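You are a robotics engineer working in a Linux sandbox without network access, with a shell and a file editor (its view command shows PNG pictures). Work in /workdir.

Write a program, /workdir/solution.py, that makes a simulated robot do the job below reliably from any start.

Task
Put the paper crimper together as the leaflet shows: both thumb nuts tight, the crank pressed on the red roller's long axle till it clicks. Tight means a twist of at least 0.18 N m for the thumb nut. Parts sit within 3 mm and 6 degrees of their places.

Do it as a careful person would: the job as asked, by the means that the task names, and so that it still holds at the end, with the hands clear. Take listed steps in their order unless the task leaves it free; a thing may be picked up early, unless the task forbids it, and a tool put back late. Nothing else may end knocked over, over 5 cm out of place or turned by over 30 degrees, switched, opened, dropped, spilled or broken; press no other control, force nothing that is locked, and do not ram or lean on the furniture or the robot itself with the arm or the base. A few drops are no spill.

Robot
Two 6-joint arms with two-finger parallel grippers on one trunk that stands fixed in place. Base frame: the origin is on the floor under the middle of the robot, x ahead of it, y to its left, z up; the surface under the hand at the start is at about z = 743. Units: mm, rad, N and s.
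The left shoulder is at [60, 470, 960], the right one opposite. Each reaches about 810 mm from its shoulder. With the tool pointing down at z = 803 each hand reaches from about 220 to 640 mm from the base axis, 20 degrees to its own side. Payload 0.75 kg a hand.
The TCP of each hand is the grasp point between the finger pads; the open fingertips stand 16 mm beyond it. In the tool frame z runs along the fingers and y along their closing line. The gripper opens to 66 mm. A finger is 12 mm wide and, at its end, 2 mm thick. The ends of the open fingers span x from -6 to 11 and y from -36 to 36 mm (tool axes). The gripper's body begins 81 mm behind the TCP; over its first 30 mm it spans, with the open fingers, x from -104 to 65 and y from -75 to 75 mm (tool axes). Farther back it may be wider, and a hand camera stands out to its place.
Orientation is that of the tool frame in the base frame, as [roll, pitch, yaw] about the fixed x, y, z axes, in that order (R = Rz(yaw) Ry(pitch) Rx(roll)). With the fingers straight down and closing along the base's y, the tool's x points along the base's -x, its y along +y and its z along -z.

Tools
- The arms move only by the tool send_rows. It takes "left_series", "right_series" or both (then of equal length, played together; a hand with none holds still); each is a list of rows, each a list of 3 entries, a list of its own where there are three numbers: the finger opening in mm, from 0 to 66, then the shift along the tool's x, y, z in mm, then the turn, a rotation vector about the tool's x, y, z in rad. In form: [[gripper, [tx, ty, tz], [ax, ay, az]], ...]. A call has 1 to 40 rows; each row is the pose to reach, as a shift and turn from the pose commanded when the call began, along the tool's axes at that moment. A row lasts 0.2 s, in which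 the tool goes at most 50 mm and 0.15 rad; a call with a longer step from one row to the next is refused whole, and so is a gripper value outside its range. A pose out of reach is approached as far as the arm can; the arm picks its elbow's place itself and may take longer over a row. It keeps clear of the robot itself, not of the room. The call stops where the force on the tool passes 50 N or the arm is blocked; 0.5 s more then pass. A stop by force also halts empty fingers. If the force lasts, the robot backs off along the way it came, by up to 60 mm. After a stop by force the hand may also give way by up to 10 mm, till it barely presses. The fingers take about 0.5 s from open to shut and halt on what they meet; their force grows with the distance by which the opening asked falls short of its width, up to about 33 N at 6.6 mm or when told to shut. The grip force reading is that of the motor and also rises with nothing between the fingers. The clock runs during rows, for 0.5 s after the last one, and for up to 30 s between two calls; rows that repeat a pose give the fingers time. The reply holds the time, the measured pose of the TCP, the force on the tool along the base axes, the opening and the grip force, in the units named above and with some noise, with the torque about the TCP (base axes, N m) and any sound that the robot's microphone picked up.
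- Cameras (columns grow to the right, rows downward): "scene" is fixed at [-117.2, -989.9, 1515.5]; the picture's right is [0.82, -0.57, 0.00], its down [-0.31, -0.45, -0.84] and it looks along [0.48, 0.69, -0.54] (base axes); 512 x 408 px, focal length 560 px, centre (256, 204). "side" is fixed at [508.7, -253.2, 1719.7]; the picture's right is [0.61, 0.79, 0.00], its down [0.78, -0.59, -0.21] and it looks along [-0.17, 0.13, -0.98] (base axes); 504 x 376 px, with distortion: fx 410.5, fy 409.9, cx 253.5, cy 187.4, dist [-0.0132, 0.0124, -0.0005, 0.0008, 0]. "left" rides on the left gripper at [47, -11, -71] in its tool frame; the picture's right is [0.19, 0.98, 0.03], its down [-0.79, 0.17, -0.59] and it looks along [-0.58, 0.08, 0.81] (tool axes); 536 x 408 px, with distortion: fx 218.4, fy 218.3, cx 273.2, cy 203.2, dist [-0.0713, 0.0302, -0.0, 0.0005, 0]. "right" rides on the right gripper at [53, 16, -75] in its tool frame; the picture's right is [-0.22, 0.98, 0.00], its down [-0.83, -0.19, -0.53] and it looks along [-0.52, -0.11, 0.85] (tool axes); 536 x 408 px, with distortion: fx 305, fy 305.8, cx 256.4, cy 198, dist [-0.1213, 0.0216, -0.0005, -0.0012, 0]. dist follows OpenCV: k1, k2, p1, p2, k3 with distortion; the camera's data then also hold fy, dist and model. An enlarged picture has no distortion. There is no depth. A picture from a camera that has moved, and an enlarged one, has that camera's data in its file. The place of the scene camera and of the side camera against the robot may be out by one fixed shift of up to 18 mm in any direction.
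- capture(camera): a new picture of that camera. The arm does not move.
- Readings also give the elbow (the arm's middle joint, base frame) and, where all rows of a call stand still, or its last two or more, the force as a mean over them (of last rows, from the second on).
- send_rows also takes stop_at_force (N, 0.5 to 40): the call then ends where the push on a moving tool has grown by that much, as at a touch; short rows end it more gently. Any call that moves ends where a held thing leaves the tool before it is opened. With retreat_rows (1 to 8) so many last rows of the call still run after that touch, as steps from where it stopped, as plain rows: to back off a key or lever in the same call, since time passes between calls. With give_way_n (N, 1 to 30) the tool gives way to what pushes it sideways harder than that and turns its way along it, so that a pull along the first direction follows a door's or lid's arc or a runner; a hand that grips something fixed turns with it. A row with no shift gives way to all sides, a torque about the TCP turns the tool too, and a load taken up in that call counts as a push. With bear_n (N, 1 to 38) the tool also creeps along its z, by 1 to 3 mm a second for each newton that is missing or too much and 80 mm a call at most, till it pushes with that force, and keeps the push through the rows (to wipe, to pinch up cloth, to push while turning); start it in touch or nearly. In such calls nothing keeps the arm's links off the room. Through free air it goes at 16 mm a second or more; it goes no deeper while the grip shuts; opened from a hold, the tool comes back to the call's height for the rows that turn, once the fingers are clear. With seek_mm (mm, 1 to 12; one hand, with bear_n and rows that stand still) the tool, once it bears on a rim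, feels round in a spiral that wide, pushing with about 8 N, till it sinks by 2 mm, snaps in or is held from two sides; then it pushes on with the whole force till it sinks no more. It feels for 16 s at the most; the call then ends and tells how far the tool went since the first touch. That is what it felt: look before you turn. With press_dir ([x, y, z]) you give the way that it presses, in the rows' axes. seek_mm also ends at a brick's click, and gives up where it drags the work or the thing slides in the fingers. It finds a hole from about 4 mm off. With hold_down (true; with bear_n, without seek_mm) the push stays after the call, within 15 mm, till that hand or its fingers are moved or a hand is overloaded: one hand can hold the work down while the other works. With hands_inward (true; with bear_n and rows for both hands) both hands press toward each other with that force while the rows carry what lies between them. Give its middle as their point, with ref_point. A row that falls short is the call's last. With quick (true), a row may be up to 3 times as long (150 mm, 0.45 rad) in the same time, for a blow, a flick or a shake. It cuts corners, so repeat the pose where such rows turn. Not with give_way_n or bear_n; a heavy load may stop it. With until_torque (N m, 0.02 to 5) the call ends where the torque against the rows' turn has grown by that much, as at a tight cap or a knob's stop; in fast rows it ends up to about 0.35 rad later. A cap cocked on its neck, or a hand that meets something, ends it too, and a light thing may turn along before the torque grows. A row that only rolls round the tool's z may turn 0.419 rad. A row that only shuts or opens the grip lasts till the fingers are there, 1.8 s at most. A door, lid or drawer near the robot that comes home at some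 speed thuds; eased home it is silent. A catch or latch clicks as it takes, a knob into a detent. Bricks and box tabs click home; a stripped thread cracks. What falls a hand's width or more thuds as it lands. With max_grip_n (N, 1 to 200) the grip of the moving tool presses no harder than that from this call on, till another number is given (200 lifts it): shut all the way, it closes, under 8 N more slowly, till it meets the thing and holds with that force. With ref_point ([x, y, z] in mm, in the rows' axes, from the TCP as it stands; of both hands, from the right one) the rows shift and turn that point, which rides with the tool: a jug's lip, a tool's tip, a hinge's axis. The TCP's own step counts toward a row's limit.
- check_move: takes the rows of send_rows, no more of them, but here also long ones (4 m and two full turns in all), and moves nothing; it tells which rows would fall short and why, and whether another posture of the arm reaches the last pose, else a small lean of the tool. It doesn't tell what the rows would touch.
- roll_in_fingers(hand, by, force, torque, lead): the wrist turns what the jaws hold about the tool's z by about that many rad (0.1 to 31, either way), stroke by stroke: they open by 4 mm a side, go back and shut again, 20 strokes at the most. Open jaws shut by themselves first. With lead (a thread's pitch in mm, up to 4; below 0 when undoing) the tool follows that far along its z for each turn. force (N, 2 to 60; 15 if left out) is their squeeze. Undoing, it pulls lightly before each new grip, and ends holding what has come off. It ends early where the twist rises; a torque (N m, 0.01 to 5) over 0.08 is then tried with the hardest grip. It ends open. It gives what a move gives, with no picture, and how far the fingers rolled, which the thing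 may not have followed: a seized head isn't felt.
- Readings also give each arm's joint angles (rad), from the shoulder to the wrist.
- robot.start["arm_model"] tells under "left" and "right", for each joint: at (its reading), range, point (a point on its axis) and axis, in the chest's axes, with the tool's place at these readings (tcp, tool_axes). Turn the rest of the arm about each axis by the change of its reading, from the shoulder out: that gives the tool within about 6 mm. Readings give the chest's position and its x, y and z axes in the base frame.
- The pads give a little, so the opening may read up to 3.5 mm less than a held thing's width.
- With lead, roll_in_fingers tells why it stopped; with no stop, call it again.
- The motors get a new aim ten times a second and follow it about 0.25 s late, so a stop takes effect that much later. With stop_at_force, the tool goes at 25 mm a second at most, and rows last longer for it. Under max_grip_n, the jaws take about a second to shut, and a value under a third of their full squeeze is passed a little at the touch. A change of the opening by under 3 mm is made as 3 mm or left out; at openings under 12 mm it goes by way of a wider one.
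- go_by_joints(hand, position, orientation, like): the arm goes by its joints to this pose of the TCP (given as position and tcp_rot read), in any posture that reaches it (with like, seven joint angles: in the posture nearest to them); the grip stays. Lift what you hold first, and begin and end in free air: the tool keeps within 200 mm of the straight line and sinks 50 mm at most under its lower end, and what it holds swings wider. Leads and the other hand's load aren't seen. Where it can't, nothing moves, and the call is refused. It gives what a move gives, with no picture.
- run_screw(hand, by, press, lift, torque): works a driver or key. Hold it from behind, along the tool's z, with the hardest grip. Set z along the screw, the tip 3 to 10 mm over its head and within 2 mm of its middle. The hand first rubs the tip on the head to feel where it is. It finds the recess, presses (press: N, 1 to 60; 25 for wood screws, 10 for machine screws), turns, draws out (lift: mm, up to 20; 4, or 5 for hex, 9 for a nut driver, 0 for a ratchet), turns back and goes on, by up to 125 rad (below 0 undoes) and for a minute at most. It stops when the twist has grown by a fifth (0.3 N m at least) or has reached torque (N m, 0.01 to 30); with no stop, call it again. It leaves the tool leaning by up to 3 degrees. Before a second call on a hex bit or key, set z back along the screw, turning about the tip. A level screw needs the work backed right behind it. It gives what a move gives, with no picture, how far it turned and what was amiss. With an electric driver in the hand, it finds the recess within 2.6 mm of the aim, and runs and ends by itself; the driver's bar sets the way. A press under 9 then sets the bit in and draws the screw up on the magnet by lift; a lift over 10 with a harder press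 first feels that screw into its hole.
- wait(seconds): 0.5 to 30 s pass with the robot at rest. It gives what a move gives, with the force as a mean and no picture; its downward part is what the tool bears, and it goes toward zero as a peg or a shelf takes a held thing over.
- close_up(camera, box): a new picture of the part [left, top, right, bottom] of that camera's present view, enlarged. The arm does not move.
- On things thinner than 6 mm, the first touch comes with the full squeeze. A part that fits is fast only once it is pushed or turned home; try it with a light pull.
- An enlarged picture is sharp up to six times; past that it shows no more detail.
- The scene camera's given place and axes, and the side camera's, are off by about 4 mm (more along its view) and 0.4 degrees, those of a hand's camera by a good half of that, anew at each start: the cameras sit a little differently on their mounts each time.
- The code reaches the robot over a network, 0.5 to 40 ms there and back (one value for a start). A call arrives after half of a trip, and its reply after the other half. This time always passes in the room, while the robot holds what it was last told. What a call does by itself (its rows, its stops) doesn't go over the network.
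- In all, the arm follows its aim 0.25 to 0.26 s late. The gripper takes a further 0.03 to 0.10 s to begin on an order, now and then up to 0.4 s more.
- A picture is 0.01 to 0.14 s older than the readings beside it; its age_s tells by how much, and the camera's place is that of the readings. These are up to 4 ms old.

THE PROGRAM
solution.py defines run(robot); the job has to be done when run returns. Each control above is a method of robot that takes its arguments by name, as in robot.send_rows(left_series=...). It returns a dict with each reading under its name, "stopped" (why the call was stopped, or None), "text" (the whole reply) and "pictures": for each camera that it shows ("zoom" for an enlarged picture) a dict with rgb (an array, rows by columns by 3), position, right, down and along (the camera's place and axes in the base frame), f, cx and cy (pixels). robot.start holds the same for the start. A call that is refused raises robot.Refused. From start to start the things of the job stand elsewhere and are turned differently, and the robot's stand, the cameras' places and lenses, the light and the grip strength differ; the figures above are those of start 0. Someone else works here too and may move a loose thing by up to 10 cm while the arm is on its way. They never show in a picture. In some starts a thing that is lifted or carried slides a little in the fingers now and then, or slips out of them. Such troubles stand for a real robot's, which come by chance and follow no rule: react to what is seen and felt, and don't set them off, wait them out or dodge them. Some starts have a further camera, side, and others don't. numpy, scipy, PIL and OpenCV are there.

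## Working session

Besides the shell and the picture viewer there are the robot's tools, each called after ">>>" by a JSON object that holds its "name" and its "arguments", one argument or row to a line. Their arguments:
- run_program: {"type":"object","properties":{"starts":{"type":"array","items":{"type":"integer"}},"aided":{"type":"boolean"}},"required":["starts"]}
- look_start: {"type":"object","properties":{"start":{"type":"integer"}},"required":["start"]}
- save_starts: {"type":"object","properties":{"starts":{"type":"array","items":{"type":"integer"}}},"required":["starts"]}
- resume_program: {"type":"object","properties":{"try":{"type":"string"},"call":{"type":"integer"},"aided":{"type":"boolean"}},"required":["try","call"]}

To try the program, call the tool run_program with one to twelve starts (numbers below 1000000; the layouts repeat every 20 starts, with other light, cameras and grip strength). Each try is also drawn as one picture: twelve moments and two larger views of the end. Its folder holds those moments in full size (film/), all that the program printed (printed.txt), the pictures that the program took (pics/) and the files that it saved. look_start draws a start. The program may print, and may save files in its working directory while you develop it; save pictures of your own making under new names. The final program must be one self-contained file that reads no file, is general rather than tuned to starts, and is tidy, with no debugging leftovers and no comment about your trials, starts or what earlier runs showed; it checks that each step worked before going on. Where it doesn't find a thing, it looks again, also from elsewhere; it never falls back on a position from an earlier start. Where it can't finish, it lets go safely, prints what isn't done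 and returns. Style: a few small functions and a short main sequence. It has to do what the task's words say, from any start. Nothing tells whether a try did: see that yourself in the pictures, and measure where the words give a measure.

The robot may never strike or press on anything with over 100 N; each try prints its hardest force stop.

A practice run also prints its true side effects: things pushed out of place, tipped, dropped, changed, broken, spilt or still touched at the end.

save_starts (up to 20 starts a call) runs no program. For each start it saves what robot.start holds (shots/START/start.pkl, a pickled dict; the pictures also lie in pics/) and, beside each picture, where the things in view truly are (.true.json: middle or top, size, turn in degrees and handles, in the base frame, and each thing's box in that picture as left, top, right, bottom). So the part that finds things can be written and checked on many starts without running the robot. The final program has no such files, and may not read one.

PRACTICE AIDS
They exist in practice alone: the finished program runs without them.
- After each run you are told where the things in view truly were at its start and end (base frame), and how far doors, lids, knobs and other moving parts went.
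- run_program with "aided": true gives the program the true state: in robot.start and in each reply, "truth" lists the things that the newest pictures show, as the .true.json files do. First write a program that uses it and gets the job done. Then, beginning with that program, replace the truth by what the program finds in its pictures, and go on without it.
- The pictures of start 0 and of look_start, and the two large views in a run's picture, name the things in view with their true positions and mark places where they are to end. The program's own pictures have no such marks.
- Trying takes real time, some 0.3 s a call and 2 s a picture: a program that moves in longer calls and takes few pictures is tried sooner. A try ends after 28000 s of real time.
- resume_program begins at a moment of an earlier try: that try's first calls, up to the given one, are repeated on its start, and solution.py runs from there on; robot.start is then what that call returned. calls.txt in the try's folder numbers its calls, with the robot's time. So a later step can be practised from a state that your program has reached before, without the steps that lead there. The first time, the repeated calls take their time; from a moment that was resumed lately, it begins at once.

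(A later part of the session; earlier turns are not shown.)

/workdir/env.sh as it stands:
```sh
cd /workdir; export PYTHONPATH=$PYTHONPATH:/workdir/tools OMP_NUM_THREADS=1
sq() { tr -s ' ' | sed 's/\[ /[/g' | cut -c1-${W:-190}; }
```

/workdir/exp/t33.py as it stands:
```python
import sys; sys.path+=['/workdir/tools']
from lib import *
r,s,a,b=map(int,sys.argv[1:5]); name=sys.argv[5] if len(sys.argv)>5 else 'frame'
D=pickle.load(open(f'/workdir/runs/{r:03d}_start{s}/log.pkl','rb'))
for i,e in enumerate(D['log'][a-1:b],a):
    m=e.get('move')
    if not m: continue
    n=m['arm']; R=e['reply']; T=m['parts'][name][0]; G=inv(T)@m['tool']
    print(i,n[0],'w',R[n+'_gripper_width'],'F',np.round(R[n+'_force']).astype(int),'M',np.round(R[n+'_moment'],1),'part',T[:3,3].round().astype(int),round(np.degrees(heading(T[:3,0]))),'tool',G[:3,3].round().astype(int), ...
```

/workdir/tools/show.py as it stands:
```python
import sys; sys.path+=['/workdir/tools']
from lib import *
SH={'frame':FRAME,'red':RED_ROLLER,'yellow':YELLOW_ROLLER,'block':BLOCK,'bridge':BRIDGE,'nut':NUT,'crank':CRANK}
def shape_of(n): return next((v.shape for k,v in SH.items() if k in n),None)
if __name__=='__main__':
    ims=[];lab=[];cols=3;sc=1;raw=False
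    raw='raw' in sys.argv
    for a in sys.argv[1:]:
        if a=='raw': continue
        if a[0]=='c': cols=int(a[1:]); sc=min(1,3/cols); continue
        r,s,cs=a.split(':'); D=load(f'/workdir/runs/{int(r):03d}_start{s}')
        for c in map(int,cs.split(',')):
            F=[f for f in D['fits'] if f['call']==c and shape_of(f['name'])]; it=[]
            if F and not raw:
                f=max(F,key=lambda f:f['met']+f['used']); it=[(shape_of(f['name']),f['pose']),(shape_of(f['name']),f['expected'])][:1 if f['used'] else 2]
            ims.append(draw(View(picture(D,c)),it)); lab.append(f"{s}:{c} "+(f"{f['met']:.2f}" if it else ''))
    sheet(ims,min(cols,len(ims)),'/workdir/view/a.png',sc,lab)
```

```bash
. /workdir/env.sh; cd /workdir; python exp/t33.py 29 198 95 104 | cut -c1-100;  python exp/t33.py 29 198 118 129 | cut -c1-100; python exp/t33.py 29 198 166 176 | cut -c1-100; echo; W=100 tools/lg 029 190 807 817; python tools/show.py 29:198:93,108,115 29:190:809,906 29:180:775 c3
```

```text
96 r w 45.0 F [1 1 3] M [-0.2  0.1  0.1] part [470 -32 754] -88 tool [  2 -35  85] [-0.2  0.  -1. ]
97 r w 45.0 F [-3 -4  2] M [-0.2  0.1  0. ] part [470 -32 754] -88 tool [ -1 -34  78] [-0.2  0.  -1.
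98 r w 45.0 F [ 0 -1  2] M [-0.1  0.2  0. ] part [470 -32 754] -88 tool [ -1 -34  71] [-0.2  0.  -1.
99 r w 30.8 F [-4 -5  3] M [ 0.1  0.1 -0.1] part [470 -32 754] -88 tool [ -1 -34  71] [-0.2  0.  -1.
100 r w 31.9 F [ -6 -11   2] M [ 0.1 -0.1  0.5] part [469 -30 753] -103 tool [ -1 -34  71] [-0.2  0.
101 r w 32.2 F [ 1  0 -7] M [ 0.1 -0.2  0.3] part [457 -35 752] -119 tool [ -1 -34  71] [-0.2  0.  -
102 r w 32.2 F [ 0  0 -2] M [ 0.  -0.2  0. ] part [457 -34 752] -119 tool [ -1 -34  71] [-0.2  0.  -
103 r w 47.2 F [-2 -3  0] M [ 0.2 -0.1 -0. ] part [457 -34 754] -119 tool [ -1 -33  69] [-0.2  0.  -
104 r w 47.2 F [ 3  4 -3] M [ 0.1 -0.2  0. ] part [457 -34 754] -119 tool [  1 -35  69] [-0.2 -0.  -
118 l w 45.0 F [-7  8  0] M [ 0.1  0.1 -0.1] part [458 -33 754] -111 tool [ -7 -36  82] [ 0.3 -0.  -
119 l w 45.0 F [-4  4  2] M [ 0.1  0.2 -0.1] part [458 -33 754] -111 tool [ -3 -34  77] [ 0.3  0.  -
120 l w 45.0 F [-8  9  0] M [-0.  -0.2  0.1] part [458 -33 754] -111 tool [ -1 -34  71] [ 0.3  0.  -
121 l w 30.8 F [ 3 -2  2] M [ 0.2  0.2 -0.1] part [458 -33 754] -111 tool [ -1 -34  70] [ 0.3 -0.  -
122 l w 30.8 F [ 13 -14  -1] M [ 0.2  0.4 -0.4] part [453 -26 755] -105 tool [ -1 -34  70] [ 0.3  0.
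123 l w 31.3 F [  8 -10  -2] M [ 0.  -0.  -0.6] part [448 -16 754] -93 tool [ -1 -34  70] [ 0.3  0. 
124 l w 31.9 F [  8 -12  -3] M [ 0.2  0.  -0.6] part [444  -6 752] -77 tool [ -1 -34  70] [ 0.3  0. 
125 l w 31.3 F [  7 -14  -4] M [ 0.  -0.  -0.5] part [440   4 752] -75 tool [ -1 -34  70] [ 0.3  0. 
126 l w 31.9 F [ 6 -9 -4] M [-0.1  0.2 -0.5] part [437  25 751] -60 tool [ -1 -34  70] [ 0.3  0.  -0
127 l w 32.2 F [  9 -11  -7] M [-0.2  0.1 -0.5] part [430  44 752] -44 tool [ -1 -34  70] [ 0.3  0. 
128 l w 31.3 F [1 1 1] M [ 0.   0.1 -0.2] part [430  45 752] -45 tool [ -1 -34  70] [ 0.3  0.  -0.9]
129 l w 46.4 F [ 0  0 -1] M [0.1 0.1 0. ] part [430  45 754] -45 tool [  0 -35  68] [ 0.3  0.  -0.9]
166 l w 45.0 F [-4  6  1] M [ 0.2  0.1 -0. ] part [436  37 755] -65 tool [ -4 -34  77] [ 0.3 -0.  -0
167 l w 45.0 F [-4  5  2] M [ 0.2  0.1 -0.1] part [436  37 755] -65 tool [ -1 -34  71] [ 0.3 -0.  -0
168 l w 30.8 F [-4  4  2] M [ 0.1 -0.1  0.1] part [436  37 755] -65 tool [  0 -34  72] [ 0.3 -0.  -0
169 l w 31.3 F [-9 12  3] M [-0.3 -0.1 -0.4] part [446  23 753] -48 tool [  0 -34  72] [ 0.3  0.  -0
170 l w 31.0 F [-13  11   3] M [ 0.1 -0.4  0. ] part [451  18 752] -46 tool [  0 -34  72] [ 0.3  0. 
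171 l w 31.0 F [-12   9   2] M [-0.   0.   0.4] part [465   8 751] -57 tool [  0 -34  72] [ 0.3  0. 
172 l w 30.8 F [-13  10   0] M [-0.1  0.1  0.4] part [489   6 750] -73 tool [  0 -34  72] [ 0.3  0. 
173 l w 30.1 F [-14  13  -1] M [-0.2  0.   0.4] part [506  -4 751] -74 tool [  0 -34  72] [ 0.3  0. 
174 l w 29.4 F [-13  15  -2] M [-0.2 -0.1  0.4] part [513 -12 751] -74 tool [  0 -34  72] [ 0.3  0. 
175 l w 29.2 F [-10  14  -5] M [-0.1 -0.2  0.2] part [511 -14 751] -74 tool [  0 -34  72] [ 0.3  0. 
176 l w 29.1 F [ 8 -9  4] M [ 0.4 -0.   0. ] part [509 -17 751] -75 tool [  0 -34  72] [ 0.3  0.  -0

[807] saw crank met 0.64 shown 1.00 chi 1 off [0.1 -0.3 -0.2 0.2 0.6 0.5]
[808] glide [-1.7 0.7 -0.3 0.1 0.3 -0.2] [-10. 5. 2.]
[809] saw crank met 0.61 shown 1.00 chi 2 off [-0.4 0.3 -0.3 0.2 0.7 0.4]
[810] glide [-1.6 0. -0.7 0.2 0.4 -0.4] [-9. 4. 2.]
[811] glide [2.5 -2.8 6.7 -0.5 -0.5 0.3] [-11. 5. 6.]
[812] glide [1.9 -1.7 6.5 -0.4 -1. -0.] [-8. 3. 9.]
[813] glide [2.6 -2. 5.1 -0.6 -0.6 0.5] [-10. 4. 8.]
[814] glide [2.6 -2.1 4.8 -0.6 -0.6 0.1] [0. -1. 9.]
[815] glide [2.3 -1.9 4.8 -0.6 -0.4 0.1] [7. -4. 10.]
[816] glide [2.4 -1.9 4.7 -0.6 -0.4 0.1] [5. -2. 10.]
[817] glide [2.2 -1.8 4.7 -0.5 -0.5 0.4] [8. -4. 9.]
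[817] PRINT Trouble: the fingers don't get round the crank
```

View /workdir/view/a.png

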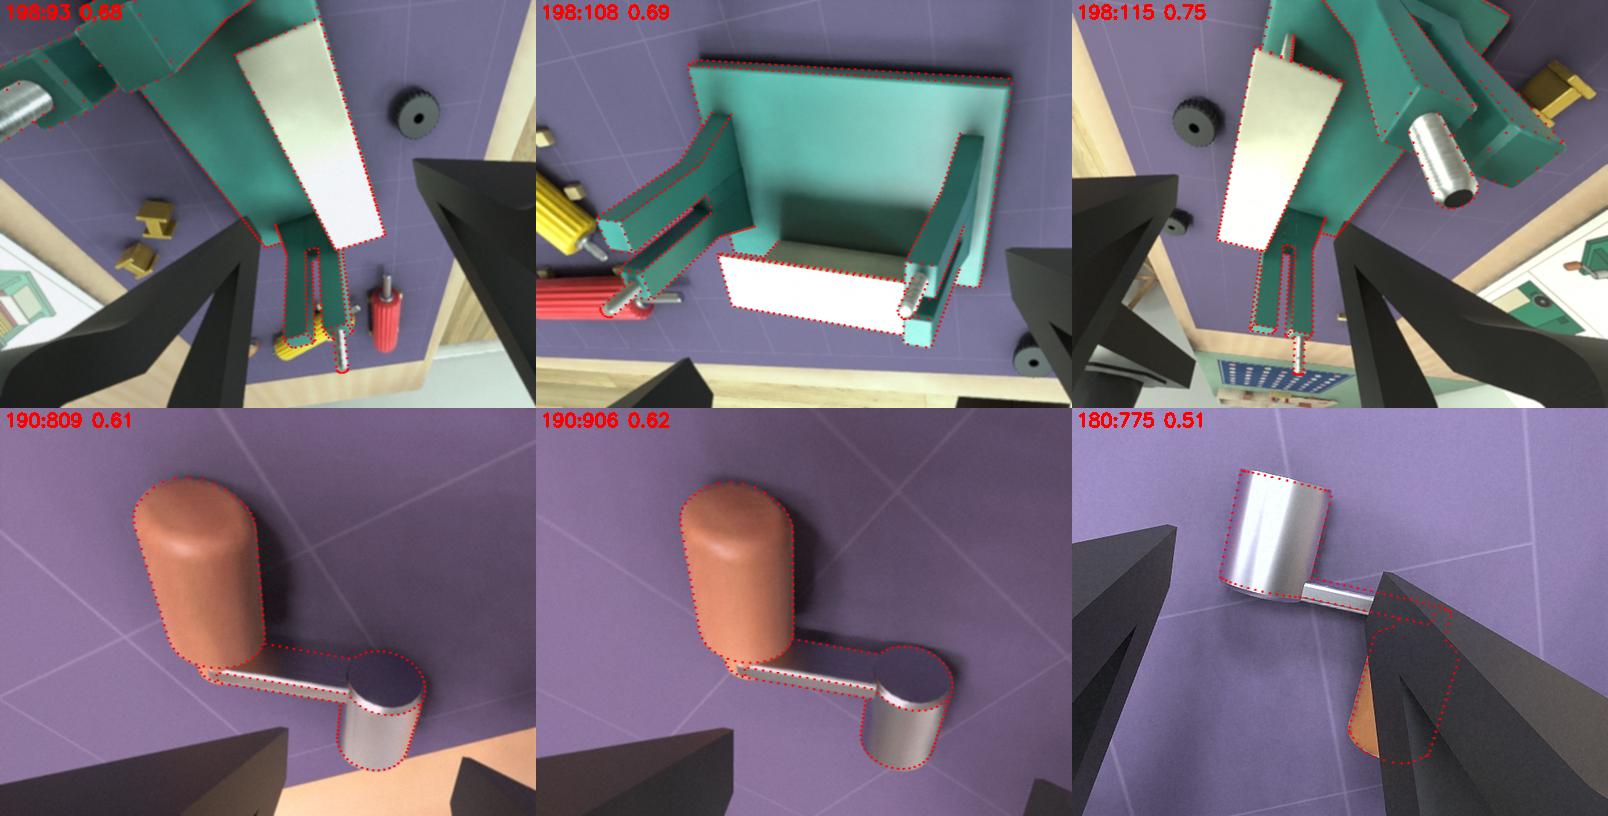

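```bash
. /workdir/env.sh; cd /workdir; wc -l src/*.py; cat src/j_skills.py
```

```text
   78 src/a_geometry.py
  166 src/b_shapes.py
  164 src/c_vision.py
   63 src/d_filter.py
  209 src/e_arm.py
  138 src/f_parts.py
  173 src/g_bench.py
  151 src/h_moving.py
  177 src/i_planning.py
  360 src/j_skills.py
   22 src/z_main.py
 1701 total
# ------------------------------------------------------------------------------------------------------ skills


def watch(bench, arm, *parts):
    """Measures parts afresh from where the hand is."""
    for part in parts:
        expect(bench.track(arm, part) is not False, f"the {part.name} isn't where it was")


def confirm(bench, part):
    """Tells whether a part is about where it is believed to be, and makes sure of which way up and round it lies."""
    loose, examined = part.bearer is bench.board, False
    for _ in range(4):
        arm = bench.arm_for(part.pose()[:3, 3])
        if look_at(bench, part, arm) and (examined or len(part.kind.faces) == 1 or not loose):
            if part not in (bench.frame, bench.red) or bench.orient(arm, part):
                return True
        elif loose:
            found = bench.examine(arm, part, bench.heart(part))
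            examined = found.met > 0.5
            if examined:
                bench.adopt(arm, part, found)
    return False


def locate(bench, part):
    """Finds a part: where it was, else near there, else anywhere on the board or the frame."""
    missed_at = []
    while not (part.found and confirm(bench, part)):
        expect(len(missed_at) < 4, f"the {part.name} can't be made out")
        missed_at.append(bench.heart(part))
        part.found = False
        search(bench, [part], missed_at[:1] * 2, heights=(6, 123, 72, 18), spurned=missed_at[1:])


def tool_for(arm, part, goal):
    return goal @ inv(part.pose()) @ arm.pose()


def seize(bench, part, move):
    """Grips a part; the fingers centre and square it."""
    arm = move.arm
    arm.opening = min(move.width + 2 * JAW_ROOM, OPEN)
    travel(bench, arm, part.pose() @ move.grasp @ shift(-1.3 * HOVER * Z))
    watch(bench, arm, part)
    arm.opening = move.width + (JAW_ROOM if part.bearer is bench.board else SEAT_ROOM)
    arm.glide(part.pose() @ move.grasp @ shift(-30 * Z), 0.25)
    watch(bench, arm, part)
    tool = part.pose() @ move.grasp
    tips, = fingertips(tool, [arm.opening])
    floor = min(bench.board.pose()[2, 3], carry(bench.sized(part.pose()), part.shape.corners)[:, 2].min())
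    tool = shift(max(0, floor + 1.2 - tips[:, 2].min()) * Z) @ tool
    for back in (14, 5):
        arm.glide(tool @ shift(-back * Z), 0.25)
    arm.settle(tool, 2.0, 1.0)
    if (arm.pose() - tool)[2, 3] > 2:
        bench.board.snags = np.vstack([bench.board.snags, tips])
        raise Mishap(f"the fingers don't get round the {part.name}")
    arm.grip(0)
    expect(abs(arm.width + 1 - move.width) < (9 if move.rough else 4), f"the fingers missed the {part.name}")
    part.pass_to(arm, axial_doubt(move.grasp[:3, 1], 0.7, 3, 0.015, 0.08))
    if not move.rough:
        bench.belief.learn(lambda: gap(part.pose() @ move.grasp, arm.pose())[1::2] / (0.3, 0.015, 0.01))


def release(arm, by):
    """Opens the fingers by so much and draws them back."""
    pose = arm.pose()
    arm.grip(min(arm.width + by + 1, OPEN))
    for back, pace in ((3, 0.1), (16, 0.2), (HOVER + 15, 0.4)):
        arm.glide(pose @ shift(-back * Z), pace, free=back > 10)
    arm.haven = None


def set_down(bench, arm, part, place):
    travel(bench, arm, tool_for(arm, part, shift(HOVER * Z) @ place))
    bench.track(arm, part)
    for height in (12, 3, -1):
        arm.glide(tool_for(arm, part, shift(height * Z) @ place), free=height > 5)
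    bench.lay(part)
    release(arm, JAW_ROOM)


def slide_frame(bench, path):
    """Draws the frame along as much of the path as one grip allows; it is too heavy to lift."""
    def suits(option):
        side, k = option
        return all(room(bench.arms[side], poses[0] @ tools[k] @ shift(-back * Z), widths[k] + more, scene) > 0
                   for back, more in ((0, 4), (0, JAW_ROOM), (20, JAW_ROOM)))
    frame, (tools, widths, tolls) = bench.frame, grasps(bench, bench.frame)
    poses, scene = np.array([frame.pose(), *path]), bench.bodies(*bench.arms) + bench.board.walls()
    efforts = np.array([effort(arm, poses[:, None] @ tools, HOVER * Z) for arm in bench.arms])
    able = np.cumprod(efforts < 8, axis=1)
    costs = np.where(able[:, 1], np.where(able, efforts, 0).max(1) - able.sum(1) + tolls, np.inf)
    side, k = cheapest(np.moveaxis(np.indices(costs.shape), 0, -1), costs, suits, "grip on the frame")
    arm, last = bench.arms[side], able[side, :, k].sum() - 1
    seize(bench, frame, SimpleNamespace(arm=arm, grasp=tools[k], width=widths[k], rough=False))
    arm.haven, unloaded, square = None, arm.lead, arm.width
    for pose in [*poses[1:last + 1], poses[last]]:
        arm.glide(tool_for(arm, frame, pose), 0.4)
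        if norm(gap(frame.pose(), pose)[:3]) > 45 or not -4 < arm.width - square < 1.3:
            break
    arm.lead = unloaded
    arm.press(0 * Z)
    bench.lay(frame)
    release(arm, JAW_ROOM)


def arrange(bench, parts):
    """Slides the frame to where the hands can fit these parts, if it doesn't stand so."""
    for _ in range(7):
        path = frame_path(bench, parts)
        if not path:
            break
        slide_frame(bench, path)
        locate(bench, bench.frame)
        search(bench, [], [path[0][:3, 3]], least_views=1)


def stand_by(bench, arm, part, goal, tools):
    """Brings the free hand's camera to watch the held part go in; gives the arm that has the best view."""
    with suppress(Mishap):
        gaze(bench, bench.other(arm), carry(bench.sized(goal), part.shape.dots[::8]), 210, 1.0, part, busy=tools)
        return bench.other(arm)
    return arm


def insert(bench, arm, part, seat):
    """Lines the held part up with its seat and feeds it in. Where it catches, it is drawn back and lined up anew."""
    frame, way, entry, grasp = bench.frame, np.array(part.kind.way), bench.scale() * part.kind.entry, part.offset
    last = entry - 3 if part is bench.crank else -2.0

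    def tool_at(height):
        return tool_for(arm, part, frame.pose() @ shift(height * way) @ seat)

    def short():
        return max(way @ ((inv(frame.pose()) @ part.pose() - seat) @ (x, 0, 0, 1))[:3] for x in part.kind.ends)

    def look_again():
        part.loosen(axial_doubt(grasp[1, :3], 1, 0.1, 0.05, 0.005))
        frame.loosen(level_doubt(frame.pose(), 0.7, 0, 0.01, 0))
        bench.track(eye, frame)
        bench.track(eye, part)
        expect(norm(gap(arm.pose() @ grasp, part.pose())[3:]) < 0.35, f"the {part.name} has tipped in the fingers")

    def feed(height):
        while height > last:
            height = max(min(height, short()) - (4.5 if height > entry - 8 else 10), last)
            arm.glide(tool_at(height), 0.1, free=height > entry + 2)
            if part is not bench.crank and (entry - 16 < height < entry - 4 or height == last):
                look_again()
            if short() > height + 7:
                return False
        return True
    travel(bench, arm, tool_at(entry + HOVER))
    watch(bench, arm, part, frame)
    eye = stand_by(bench, arm, part, frame.pose() @ shift(entry * way) @ seat, [tool_at(entry + h) for h in (0, -entry, HOVER)])
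    watch(bench, eye, frame)
    for height in (entry + 26, entry + 14):
        arm.glide(tool_at(height), 0.15)
    bench.track(eye, part)
    if part is bench.crank:
        park(bench, bench.other(arm))
        hold_down(bench, bench.other(arm), tool_at(-10))
    watch(bench, arm, frame, part)
    for attempt in range(5):
        arm.glide(tool_at(entry + 9), 0.15, free=not attempt)
        if attempt:
            look_again()
        arm.settle(tool_at(entry + 5), 1.0, 3.0, frame.pose()[:3, :3] @ way)
        if feed(short()) or part is bench.crank:
            return
    raise Mishap(f"the {part.name} doesn't go in")


def hold_down(bench, arm, other_tool):
    """Presses the closed fingertips on the bridge, clear of where the other hand is to go."""
    top = (bench.sized(bench.frame.pose()) @ HOLD_DOWN)[:3]
    tools = np.array([tool @ shift(-FINGERTIP[0] * Z) for x, y in itertools.product(np.linspace(-0.9, 0.9, 7), repeat=2)
                      for tool in turned(shift(top) @ swing(Z, np.array([x, y, 1])) @ turn(np.pi * Y), Z, 8)])
    apart = norm((tools @ shift(-130 * Z) - other_tool @ shift(-130 * Z))[:, :3, 3], axis=1)
    scene = bench.other(arm).bodies(other_tool, OPEN) + bench.board.walls()
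    tool = cheapest(tools, effort(arm, tools, HOVER * Z) + (np.maximum(230 - apart, 0) / 30) ** 2,
                    lambda tool: room(arm, tool, 0, scene) >= FAR, "way to hold the frame")
    against = inv(bench.frame.pose()) @ tool
    arm.opening = 0
    travel(bench, arm, shift(HOVER * Z) @ tool, alone=False)
    bench.track(arm, bench.frame)
    for height in (10, -2):
        arm.glide(shift(height * Z) @ bench.frame.pose() @ against, free=height > 0)
    arm.press(7 * bench.frame.pose()[:3, 0] - 30 * Z)
    bench.frame.loosen(level_doubt(bench.frame.pose(), 2, 0, 0.02, 0))


def press_on(bench, arm, seat):
    """Feels the crank onto the axle and pushes it, ever harder, till it clicks. The other hand leans against the push."""
    frame, crank, first = bench.frame, bench.crank, 12
    bench.sounds.clear()
    for force in (first, 16, 20, 24, 28, 33, 38):
        axle, off = frame.pose()[:3, 0], gap(frame.pose() @ seat, crank.pose())
        bench.other(arm).press(min(force - 5, 14) * axle - 30 * Z)
        if force == first:
            arm.send([arm.aim] * 2, bear_n=force, seek_mm=4, press_dir=(-axle @ arm.pose()[:3, :3]).tolist())
        else:
            expect(off[0] < 12 and norm(off[1:3]) < 4.5 and norm(off[4:]) < 0.22, "the crank has missed the axle")
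            arm.press(-force * axle)
        frame.loosen(level_doubt(frame.pose(), 4, 0, 0.04, 0))
        bench.track(arm, frame)
        if bench.sounds:
            break
        watch(bench, arm, crank)
    arm.press(0 * Z)
    expect(bench.sounds[-1:] == ["snap"], "the crank hasn't clicked")


def sits(bench, part, sunk=(0,)):
    """Tells by looking whether a part that was let go in the frame is in its seat; a nut may have sunk from there."""
    frame, let_go = bench.frame, inv(bench.frame.pose()) @ part.pose()
    arm = bench.arm_for(part.pose()[:3, 3])
    seats = np.vstack([shift(-bench.scale() * depth * Z) @ free_seats(bench, part) for depth in sunk])
    seat = min(seats, key=lambda seat: norm(gap(seat, let_go) / TOLERANCE))
    for look in range(4):
        part.assume(frame, frame.pose() @ (seat if look < 2 or part is bench.crank else let_go), doubt(2, 0.04))
        seen = look_at(bench, part, arm)
        bench.track(arm, frame)
        if part is bench.crank:  # It swings down under its own weight.
            seat = seats[np.argmax(bench.rate(arm, part, frame.pose() @ seats))]
            part.assume(frame, frame.pose() @ seat, axial_doubt(X, 2, 2, 0.15, 0.04))
            seen = bench.track(arm, part)
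            seat = seat @ turn(gap(frame.pose() @ seat, part.pose())[3] * X)
        if seen and norm(gap(frame.pose() @ seat, part.pose()) / TOLERANCE) < 1:
            part.assume(frame, frame.pose() @ seat, doubt(0.4, 0.005))
            return part is not bench.crank or bench.sounds[-1:] == ["snap"]
    return False


def carry_out(bench, part, move):
    """Takes a part up and puts it in its seat, or at a place where it can be gripped anew."""
    arm, kind = move.arm, part.kind
    lift = HOVER * Z if part.bearer is bench.board else bench.frame.pose()[:3, :3] @ kind.way * (kind.entry + 20)
    seize(bench, part, move)
    arm.glide(shift(lift) @ arm.pose(), 0.4)
    if move.seat is None:
        return set_down(bench, arm, part, move.place)
    insert(bench, arm, part, move.seat)
    if kind is CRANK:
        press_on(bench, arm, move.seat)
    part.pass_to(bench.frame, doubt(2, 0.04))
    release(arm, SEAT_ROOM)
    if kind is CRANK:
        withdraw(bench, bench.other(arm))
    park(bench, *bench.arms)


def install(bench, parts):
    """Brings the first of these parts to its seat."""
    part = parts[0]
    for _ in range(6):
        if part.found and part.bearer is bench.frame and sits(bench, part, np.linspace(0, THREAD * (part.kind is NUT), 3)):
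            return
        arrange(bench, parts)
        locate(bench, part)
        try:
            move = plan(bench, part)
        except Mishap:
            part.setbacks += 1
            search(bench, [], least_views=8)
            raise
        carry_out(bench, part, move)
    raise Mishap(f"the {part.name} isn't in its seat")


def wring(arm):
    """Turns on in small steps, bearing down so that the frame stays; tells whether the nut is tight."""
    arm.press(-12 * Z)
    last = most = 0
    for step in range(20):
        if arm.aim[5] > 2.85 or most > 0.31 or step > 8 and most < 0.1:
            break
        arm.roll(0.06)
        last, most = arm.twist, max(most, (last + arm.twist) / 2)
    arm.press(0 * Z)
    return most > 0.25


def tighten(bench, nut):
    """Runs a nut down its stud, stroke by stroke, till two grips in a row find it tight."""
    def tool_at(height):
        tool = shift(nut.pose()[:3, 3] + (13 + height) * Z) @ turn(np.pi * Y)
        return tool @ turn((-stroke - arm.angles(tool)[5]) * Z)
    arm, stroke, tight = bench.arm_for(nut.pose()[:3, 3]), 2.4, 0
    stroke = stroke if np.isfinite(arm.strain(tool_at(HOVER))) else 2.0
    arm.opening = 26 + JAW_ROOM
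    travel(bench, arm, tool_at(HOVER))
    watch(bench, arm, bench.frame, nut)
    for height in (20, 8, 3):
        arm.glide(tool_at(height))
    for _ in range(16):
        arm.settle(tool_at(0), 1.3, 1.8)
        arm.grip(0)
        expect(abs(arm.width - 25 * bench.scale()) < 4, f"the fingers missed the {nut.name}")
        tight = tight + 1 if (tight or arm.roll(2 * stroke, 0.15, until_torque=0.1)) and wring(arm) else 0
        arm.grip(26 + JAW_ROOM)
        bench.frame.loosen(level_doubt(bench.frame.pose(), 1, 0, 0.05 if tight else 0.01, 0))
        nut.loosen(level_doubt(nut.pose(), 0, 1, 0, 0))
        if tight == 2:
            break
        arm.roll(-stroke - arm.aim[5])
        watch(bench, arm, nut)
    release(arm, 0)
    park(bench, arm)
    expect(tight and sits(bench, nut, [THREAD]), f"the {nut.name} isn't tight on the bridge")


def withdraw(bench, arm):
    """Takes a hand out of its work; it keeps only a loose part that it still holds."""
    arm.anchor(arm.q)
    for part in bench.held_by(arm):
        arm.grip(0)
        if part is bench.frame or arm.width < 4:
            bench.lay(part)
            part.found = part is bench.frame
    if not bench.held_by(arm):
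        arm.grip(min(arm.width + SEAT_ROOM, OPEN) if arm.width > 4 else 0)
    if arm.haven is not None:
        arm.glide(arm.haven, 0.4, free=False)


def put_aside(bench, arm, part):
    """Sets a held part down where that is easiest. One that has tipped in the fingers tips back on the board."""
    places, scene = free_places(bench, part), bench.bodies(part, *bench.arms) + bench.board.walls()
    tips = np.linspace(-1.2, 1.2, 13)
    grips = np.array([tool_for(arm, part, np.eye(4)) @ shift(10 * Z) @ turn(tip * Y) @ shift(-10 * Z) for tip in tips])
    tools = places[:, None] @ grips
    costs = effort(arm, tools, HOVER * Z) + np.minimum(footing(bench, part, places, grips, [arm.width] * len(tips)), 20)
    tool = cheapest(tools, costs + 10 * abs(tips), lambda tool: room(arm, tool, OPEN, scene) > 3, "place to set it down")
    set_down(bench, arm, part, tool @ inv(arm.pose()) @ part.pose())


def recover(bench):
    """Frees both hands after a mishap, and sets down what they hold."""
    for arm in sorted(bench.arms, key=lambda arm: not bench.held_by(arm)):
        withdraw(bench, arm)
    park(bench, *bench.arms)
    locate(bench, bench.frame)
    for arm in bench.arms:
        for part in bench.held_by(arm):
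            put_aside(bench, arm, part)


def persist(bench, step, *arguments, tries=6):
    """Does a step, beginning it anew after a mishap."""
    for left in range(tries)[::-1]:
        try:
            if left < tries - 1:
                recover(bench)
            return step(bench, *arguments)
        except (Mishap, bench.robot.Refused) as trouble:
            print(f"Trouble: {trouble}")
            expect(left, trouble)
```

```bash
. /workdir/env.sh; cd /workdir; cat src/z_main.py src/i_planning.py
```

```text
def fit_next(bench, parts):
    """Fits the first of these parts. A nut is tightened, and then the other one is gone over once more."""
    install(bench, parts)
    for nut in bench.nuts[::-1]:
        if parts[0].kind is NUT and nut.bearer is bench.frame:
            tighten(bench, nut)


def run(robot):
    bench = Bench(robot)
    to_do = [bench.red, bench.yellow, *bench.blocks, bench.bridge, *bench.nuts, bench.crank]
    try:
        persist(bench, survey, tries=2)
        while to_do:
            persist(bench, fit_next, to_do)
            to_do.pop(0)
    except Mishap:
        print("Not fitted: " + ", ".join(part.name for part in to_do))
        with suppress(Mishap, robot.Refused):
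            recover(bench)
    with suppress(Mishap, robot.Refused):
        park(bench, *bench.arms)
# ---------------------------------------------------------------------------------------------------- planning

JAW_ROOM, SEAT_ROOM, HOVER = 14.0, 6.0, 45.0
REGRASP = 6.0
TOLERANCE = (4, 4, 4, 0.1, 0.1, 0.1)
YAW_STEPS, STRIDE = 24, 5
HOLD_DOWN = np.array([-35, 0, BRIDGE_TOP, 1])


def grasps(bench, part):
    """Tool poses against the part, with the widths that they grip and their tolls."""
    kind, found = part.kind, []
    for (point, axis, width, toll), angle, flip in itertools.product(kind.holds, around(36), around(2)):
        tool = shift(bench.scale() * np.array(point)) @ swing(Y, axis) @ turn(angle * Y) @ turn(flip * Z)
        if min(tool[:3, 2] @ face for face in kind.faces) < -0.6:
            found.append((tool @ shift(-2.5, 0, kind.depth - FINGERTIP[0]), bench.scale() * width, toll))
    return [np.array(column) for column in zip(*found)]


def free_seats(bench, part):
    """The part's seats in the frame. Twins have theirs on opposite sides, and either may take either."""
    twins = [other for other in bench.parts if other.kind is part.kind and other is not part]
    taken = [twin.offset[0, 3] for twin in twins if twin.bearer is bench.frame]
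    seats = [side @ placed(seat, bench.scale() * seat[:3, 3]) for side in turned(np.eye(4), Z, 1 + len(twins)) for seat in part.kind.seats]
    return np.array([seat for seat in seats if all(x * seat[0, 3] < 0 for x in taken)])


def free_places(bench, part):
    """Poses in which the part can be set down on the board, within easy reach of either arm or of both."""
    anchors = [(300, y, 0) for y in (-110, 0, 110)] + [(x, side * y, 0) for x, y in ((320, 330), (470, 220)) for side in (-1, 1)]
    free, found = np.minimum(bench.free_room(part), bench.board.inside - 12), []
    points = GRID[::STRIDE, ::STRIDE][free[::STRIDE, ::STRIDE] > 25]
    expect(len(points), "there is no room on the board")
    for yaw, face in itertools.product(around(12), part.kind.faces):
        pose = turn(yaw * Z) @ face_up(face)
        rooms = lookup(free, points[:, None] + carry(pose, part.shape.dots[::10])).min(1)
        costs = norm(points[:, None] - anchors, axis=2) + 50 * np.maximum(25 - rooms, 0)[:, None]
        found += [bench.resting(part, placed(pose, point)) for point in points[np.unique(costs.argmin(0))]]
    return np.array(found)


def effort(arm, tools, lifts):
    """How awkward it is to work at these tool poses, coming in against lifts. The arm pushes poorly round its waist."""
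    hover = tools.copy()
    hover[..., :3, 3] += lifts
    sideways = (unit(np.cross(Z, tools[..., :3, 3] - arm.shoulder)) * unit(lifts)).sum(-1)
    return 0.6 * arm.strain(tools) + 0.2 * (arm.strain(hover) + arm.strain(tools @ shift(-HOVER * Z))) + (sideways / 0.25) ** 2


def fingertips(tools, widths):
    """The four corners of the fingertips, for each tool pose with its opening."""
    corners = [[(x, side * width / 2, FINGERTIP[0], 1) for x in FINGERTIP[1] for side in (-1, 1)] for width in widths]
    return (corners @ np.swapaxes(tools, -1, -2))[..., :3]


def footing(bench, part, poses, tools, widths):
    """The cost of where the open fingertips come down: not into the board, and rather not on anything unknown."""
    tips = fingertips(poses[:, None] @ tools, np.add(widths, JAW_ROOM))
    board = bench.board.pose()[2, 3]
    lowest = min(board, carry(bench.sized(part.pose()), part.shape.corners)[:, 2].min())
    unknown = (lookup(bench.free_room(part), tips) < 4) & (tips[..., 2] < board + 10)
    snagged = (norm(tips[..., None, :] - bench.board.snags, axis=-1) < 5).sum((-1, -2))
    height = (tips[..., 2] - np.where(lookup(bench.board.inside, tips) > 0, board, lowest)).min(-1)
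    return np.where(height < -2, np.inf, np.maximum(1 - height, 0) ** 2 + 2 * unknown.any(-1) + 4 * snagged)


def crowding(arm, tool, width, lift, scene):
    """The cost of the room that is left round a hand which comes in against lift and leaves backward."""
    least = FAR
    for there in [shift(d * unit(lift)) @ tool for d in (0, 10, 5, 20, 40)] + [tool @ shift(-d * Z) for d in (10, 25, HOVER)]:
        least = min(least, room(arm, there, width, scene))
        if least < 0:
            return np.inf
    return (max(0, 8 - least) / 4) ** 2


def easiest_chain(costs, count):
    """The links (pose, grip) by which a part gets from the first pose to a seat; the poses from count on are seats."""
    value = np.where(np.arange(len(costs)) < count, np.inf, 0)
    for _ in range(5):
        holding = (costs + value[:, None]).min(0)
        value[1:count] = (costs[1:count] + holding).min(1) + REGRASP
    expect(np.isfinite(costs[0] + holding).any(), "no hand can take the part to its seat")
    links, at = [], 0
    while at < count:
        grip = (costs[at] + holding).argmin()
        links += [(at, grip), ((costs[:, grip] + value).argmin(), grip)]
        at = links[-1][0]
    return links


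def plan(bench, part):
    """The first move on the part's easiest way to its seat: straight there, or to a place where it can be gripped anew."""
    tools, widths, tolls = grasps(bench, part)
    rests, seats, frame = np.array([part.pose(), *free_places(bench, part)]), free_seats(bench, part), bench.frame.pose()
    poses, count = np.vstack([rests, frame @ seats]), len(rests)
    lifts = np.array([HOVER * Z] * count + [frame[:3, :3] @ part.kind.way * (part.kind.entry + HOVER)] * len(seats))
    extras = tolls + np.vstack([footing(bench, part, rests, tools, widths), [np.where(tolls < ROUGH, 0, np.inf)] * len(seats)])
    costs = np.hstack([effort(arm, poses[:, None] @ tools, lifts[:, None]) + extras for arm in bench.arms])
    scene, checked = bench.bodies(part, *bench.arms) + bench.board.walls(), np.zeros(costs.shape, bool)
    hands = np.tile((poses[:, None] @ tools @ (7, 31, 53, 1))[..., :3], (1, 2, 1))
    while True:
        links = easiest_chain(costs, count)
        for at, grip in [link for link in links if not checked[link]][:1]:
            (side, k), alike = divmod(grip, len(tools)), abs(hands - hands[at, grip]).max(-1) < 0.01
            width = widths[k] + JAW_ROOM * (at < count if at else part.bearer is bench.board)
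            costs[alike] += crowding(bench.arms[side], poses[at] @ tools[k], width, lifts[at], scene)
            checked |= alike
            break
        else:
            goal, (side, k) = links[1][0], divmod(links[1][1], len(tools))
            return SimpleNamespace(arm=bench.arms[side], grasp=tools[k], width=widths[k], rough=tolls[k] >= ROUGH,
                                   place=poses[goal], seat=seats[goal - count] if goal >= count else None)


def fitting_cost(bench, frames, part):
    """How awkward it is to fit a part, for each of these poses of the frame."""
    kind, costs = part.kind, []
    seat = bench.scale() * kind.seats[0][:3, 3] * ((-1, -1, 1) if part in (bench.blocks[1], bench.nuts[1]) else 1)
    leaning = [shift(seat) @ swing(Z, np.array([x, y, 1])) @ turn(np.pi * Y) @ shift(-10 * Z) for x, y in itertools.product(*kind.leans)]
    tools = frames[:, None] @ np.array([tool for T in leaning for tool in turned(T, Z, 2)])
    for arm in bench.arms:
        cost = effort(arm, tools, (frames[:, None, :3, :3] @ kind.way) * (kind.entry + HOVER)).min(1)
        if kind not in (BLOCK, NUT) and norm((part.pose()[:3, 3] - arm.shoulder)[:2]) > 600:
            cost += REGRASP * (1 + 3 * part.setbacks) * (arm is not bench.arm_for(part.pose()[:3, 3]))
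        if kind is CRANK:
            stretch = norm((frames @ HOLD_DOWN)[:, :2] - bench.other(arm).shoulder[:2], axis=1) - 600
            overhang = -lookup(bench.board.inside, (frames @ (140, 0, 0, 1))[:, :3])
            cost += (np.maximum(stretch, 0) / 40) ** 2 + (np.maximum(overhang, 0) / 25) ** 2
        costs.append(cost)
    return np.minimum(*costs)


def blocking_cost(bench, frames, part):
    """How much the frame would be in the way of the hand that fetches a part; toward far things a hand has to lean."""
    place = part.pose()[:3, 3]
    inward = (bench.arm_for(place).shoulder - place) * (1, 1, 0)
    lean = np.clip(norm(inward) - 560, 0, 130)
    hand = inv(frames) @ np.r_[place + 0.6 * lean * unit(inward), 1]
    apart = np.hypot(np.maximum(abs(hand[:, 0]) - UPRIGHT_X, 0), hand[:, 1])
    return (np.maximum(70 + 30 * part.setbacks + 0.55 * lean - apart, 0) / 20) ** 2 * (part.bearer is bench.board)


def frame_tolls(bench):
    """The toll on passing through each pose (row, column, yaw) of a coarse grid, by how near the frame comes to things."""
    free, tolls = np.uint8(np.minimum(bench.free_room(bench.frame, overhang=25), 255)), []
    offsets = CELL * np.moveaxis(np.mgrid[-40:41, -40:41, 0:1], 0, -1)[:, :, 0] / bench.scale()
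    for yaw in around(YAW_STEPS // 2, np.pi):
        foot = np.uint8((abs(carry(turn(-yaw * Z), offsets)) <= FRAME.shape.corners.max(0)).all(-1))
        rooms = cv2.erode(free, foot)[::STRIDE, ::STRIDE].astype(float)
        tolls.append((np.maximum(18 - rooms, 0) / 18) ** 2 + 6 * (rooms == 0))
    return np.stack(tolls * 2, -1)


def frame_path(bench, parts):
    """Poses by which to slide the frame to where the first of these parts can be fitted, and the others if may be."""
    def costs(frames):
        each = [fitting_cost(bench, frames, part) + blocking_cost(bench, frames, part) for part in parts]
        return np.minimum(each[0], 50) + sum(np.minimum(cost, 12) for cost in each[1:])

    def pose(cell):
        return bench.board.pose() @ shift(GRID[STRIDE * cell[0], STRIDE * cell[1]]) @ turn(around(YAW_STEPS)[cell[2]] * Z)
    now, tolls = bench.frame.pose(), frame_tolls(bench)
    ends = np.full(tolls.shape, 1000.0)
    firm = tolls < 0.5
    ends[firm] = costs(np.reshape([pose(cell) for cell in np.argwhere(firm)], (-1, 4, 4))) + 10 * tolls[firm]
    steps = np.moveaxis(np.mgrid[-1:2, -1:2, -1:2], 0, -1)
    lengths, value = norm(steps * (0.08, 0.08, 0.15), axis=-1), ends
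    for _ in range(50):
        value = np.minimum(ends, tolls + ndimage.grey_erosion(value, structure=-lengths, mode="wrap") + 0.01)
    cell = np.r_[cells(now[:3, 3])[::-1] / STRIDE, heading(now[:3, 0]) / around(YAW_STEPS)[1]]
    cell, path = tuple(cell.round().astype(int) % value.shape), []
    while value[cell] < ends[cell]:
        neighbours = (cell + steps.reshape(-1, 3)) % value.shape
        cell = tuple(neighbours[(value[tuple(neighbours.T)] + lengths.ravel()).argmin()])
        path.append(pose(cell))
    return path if ends[cell] + 4 < costs(now[None])[0] else []
```

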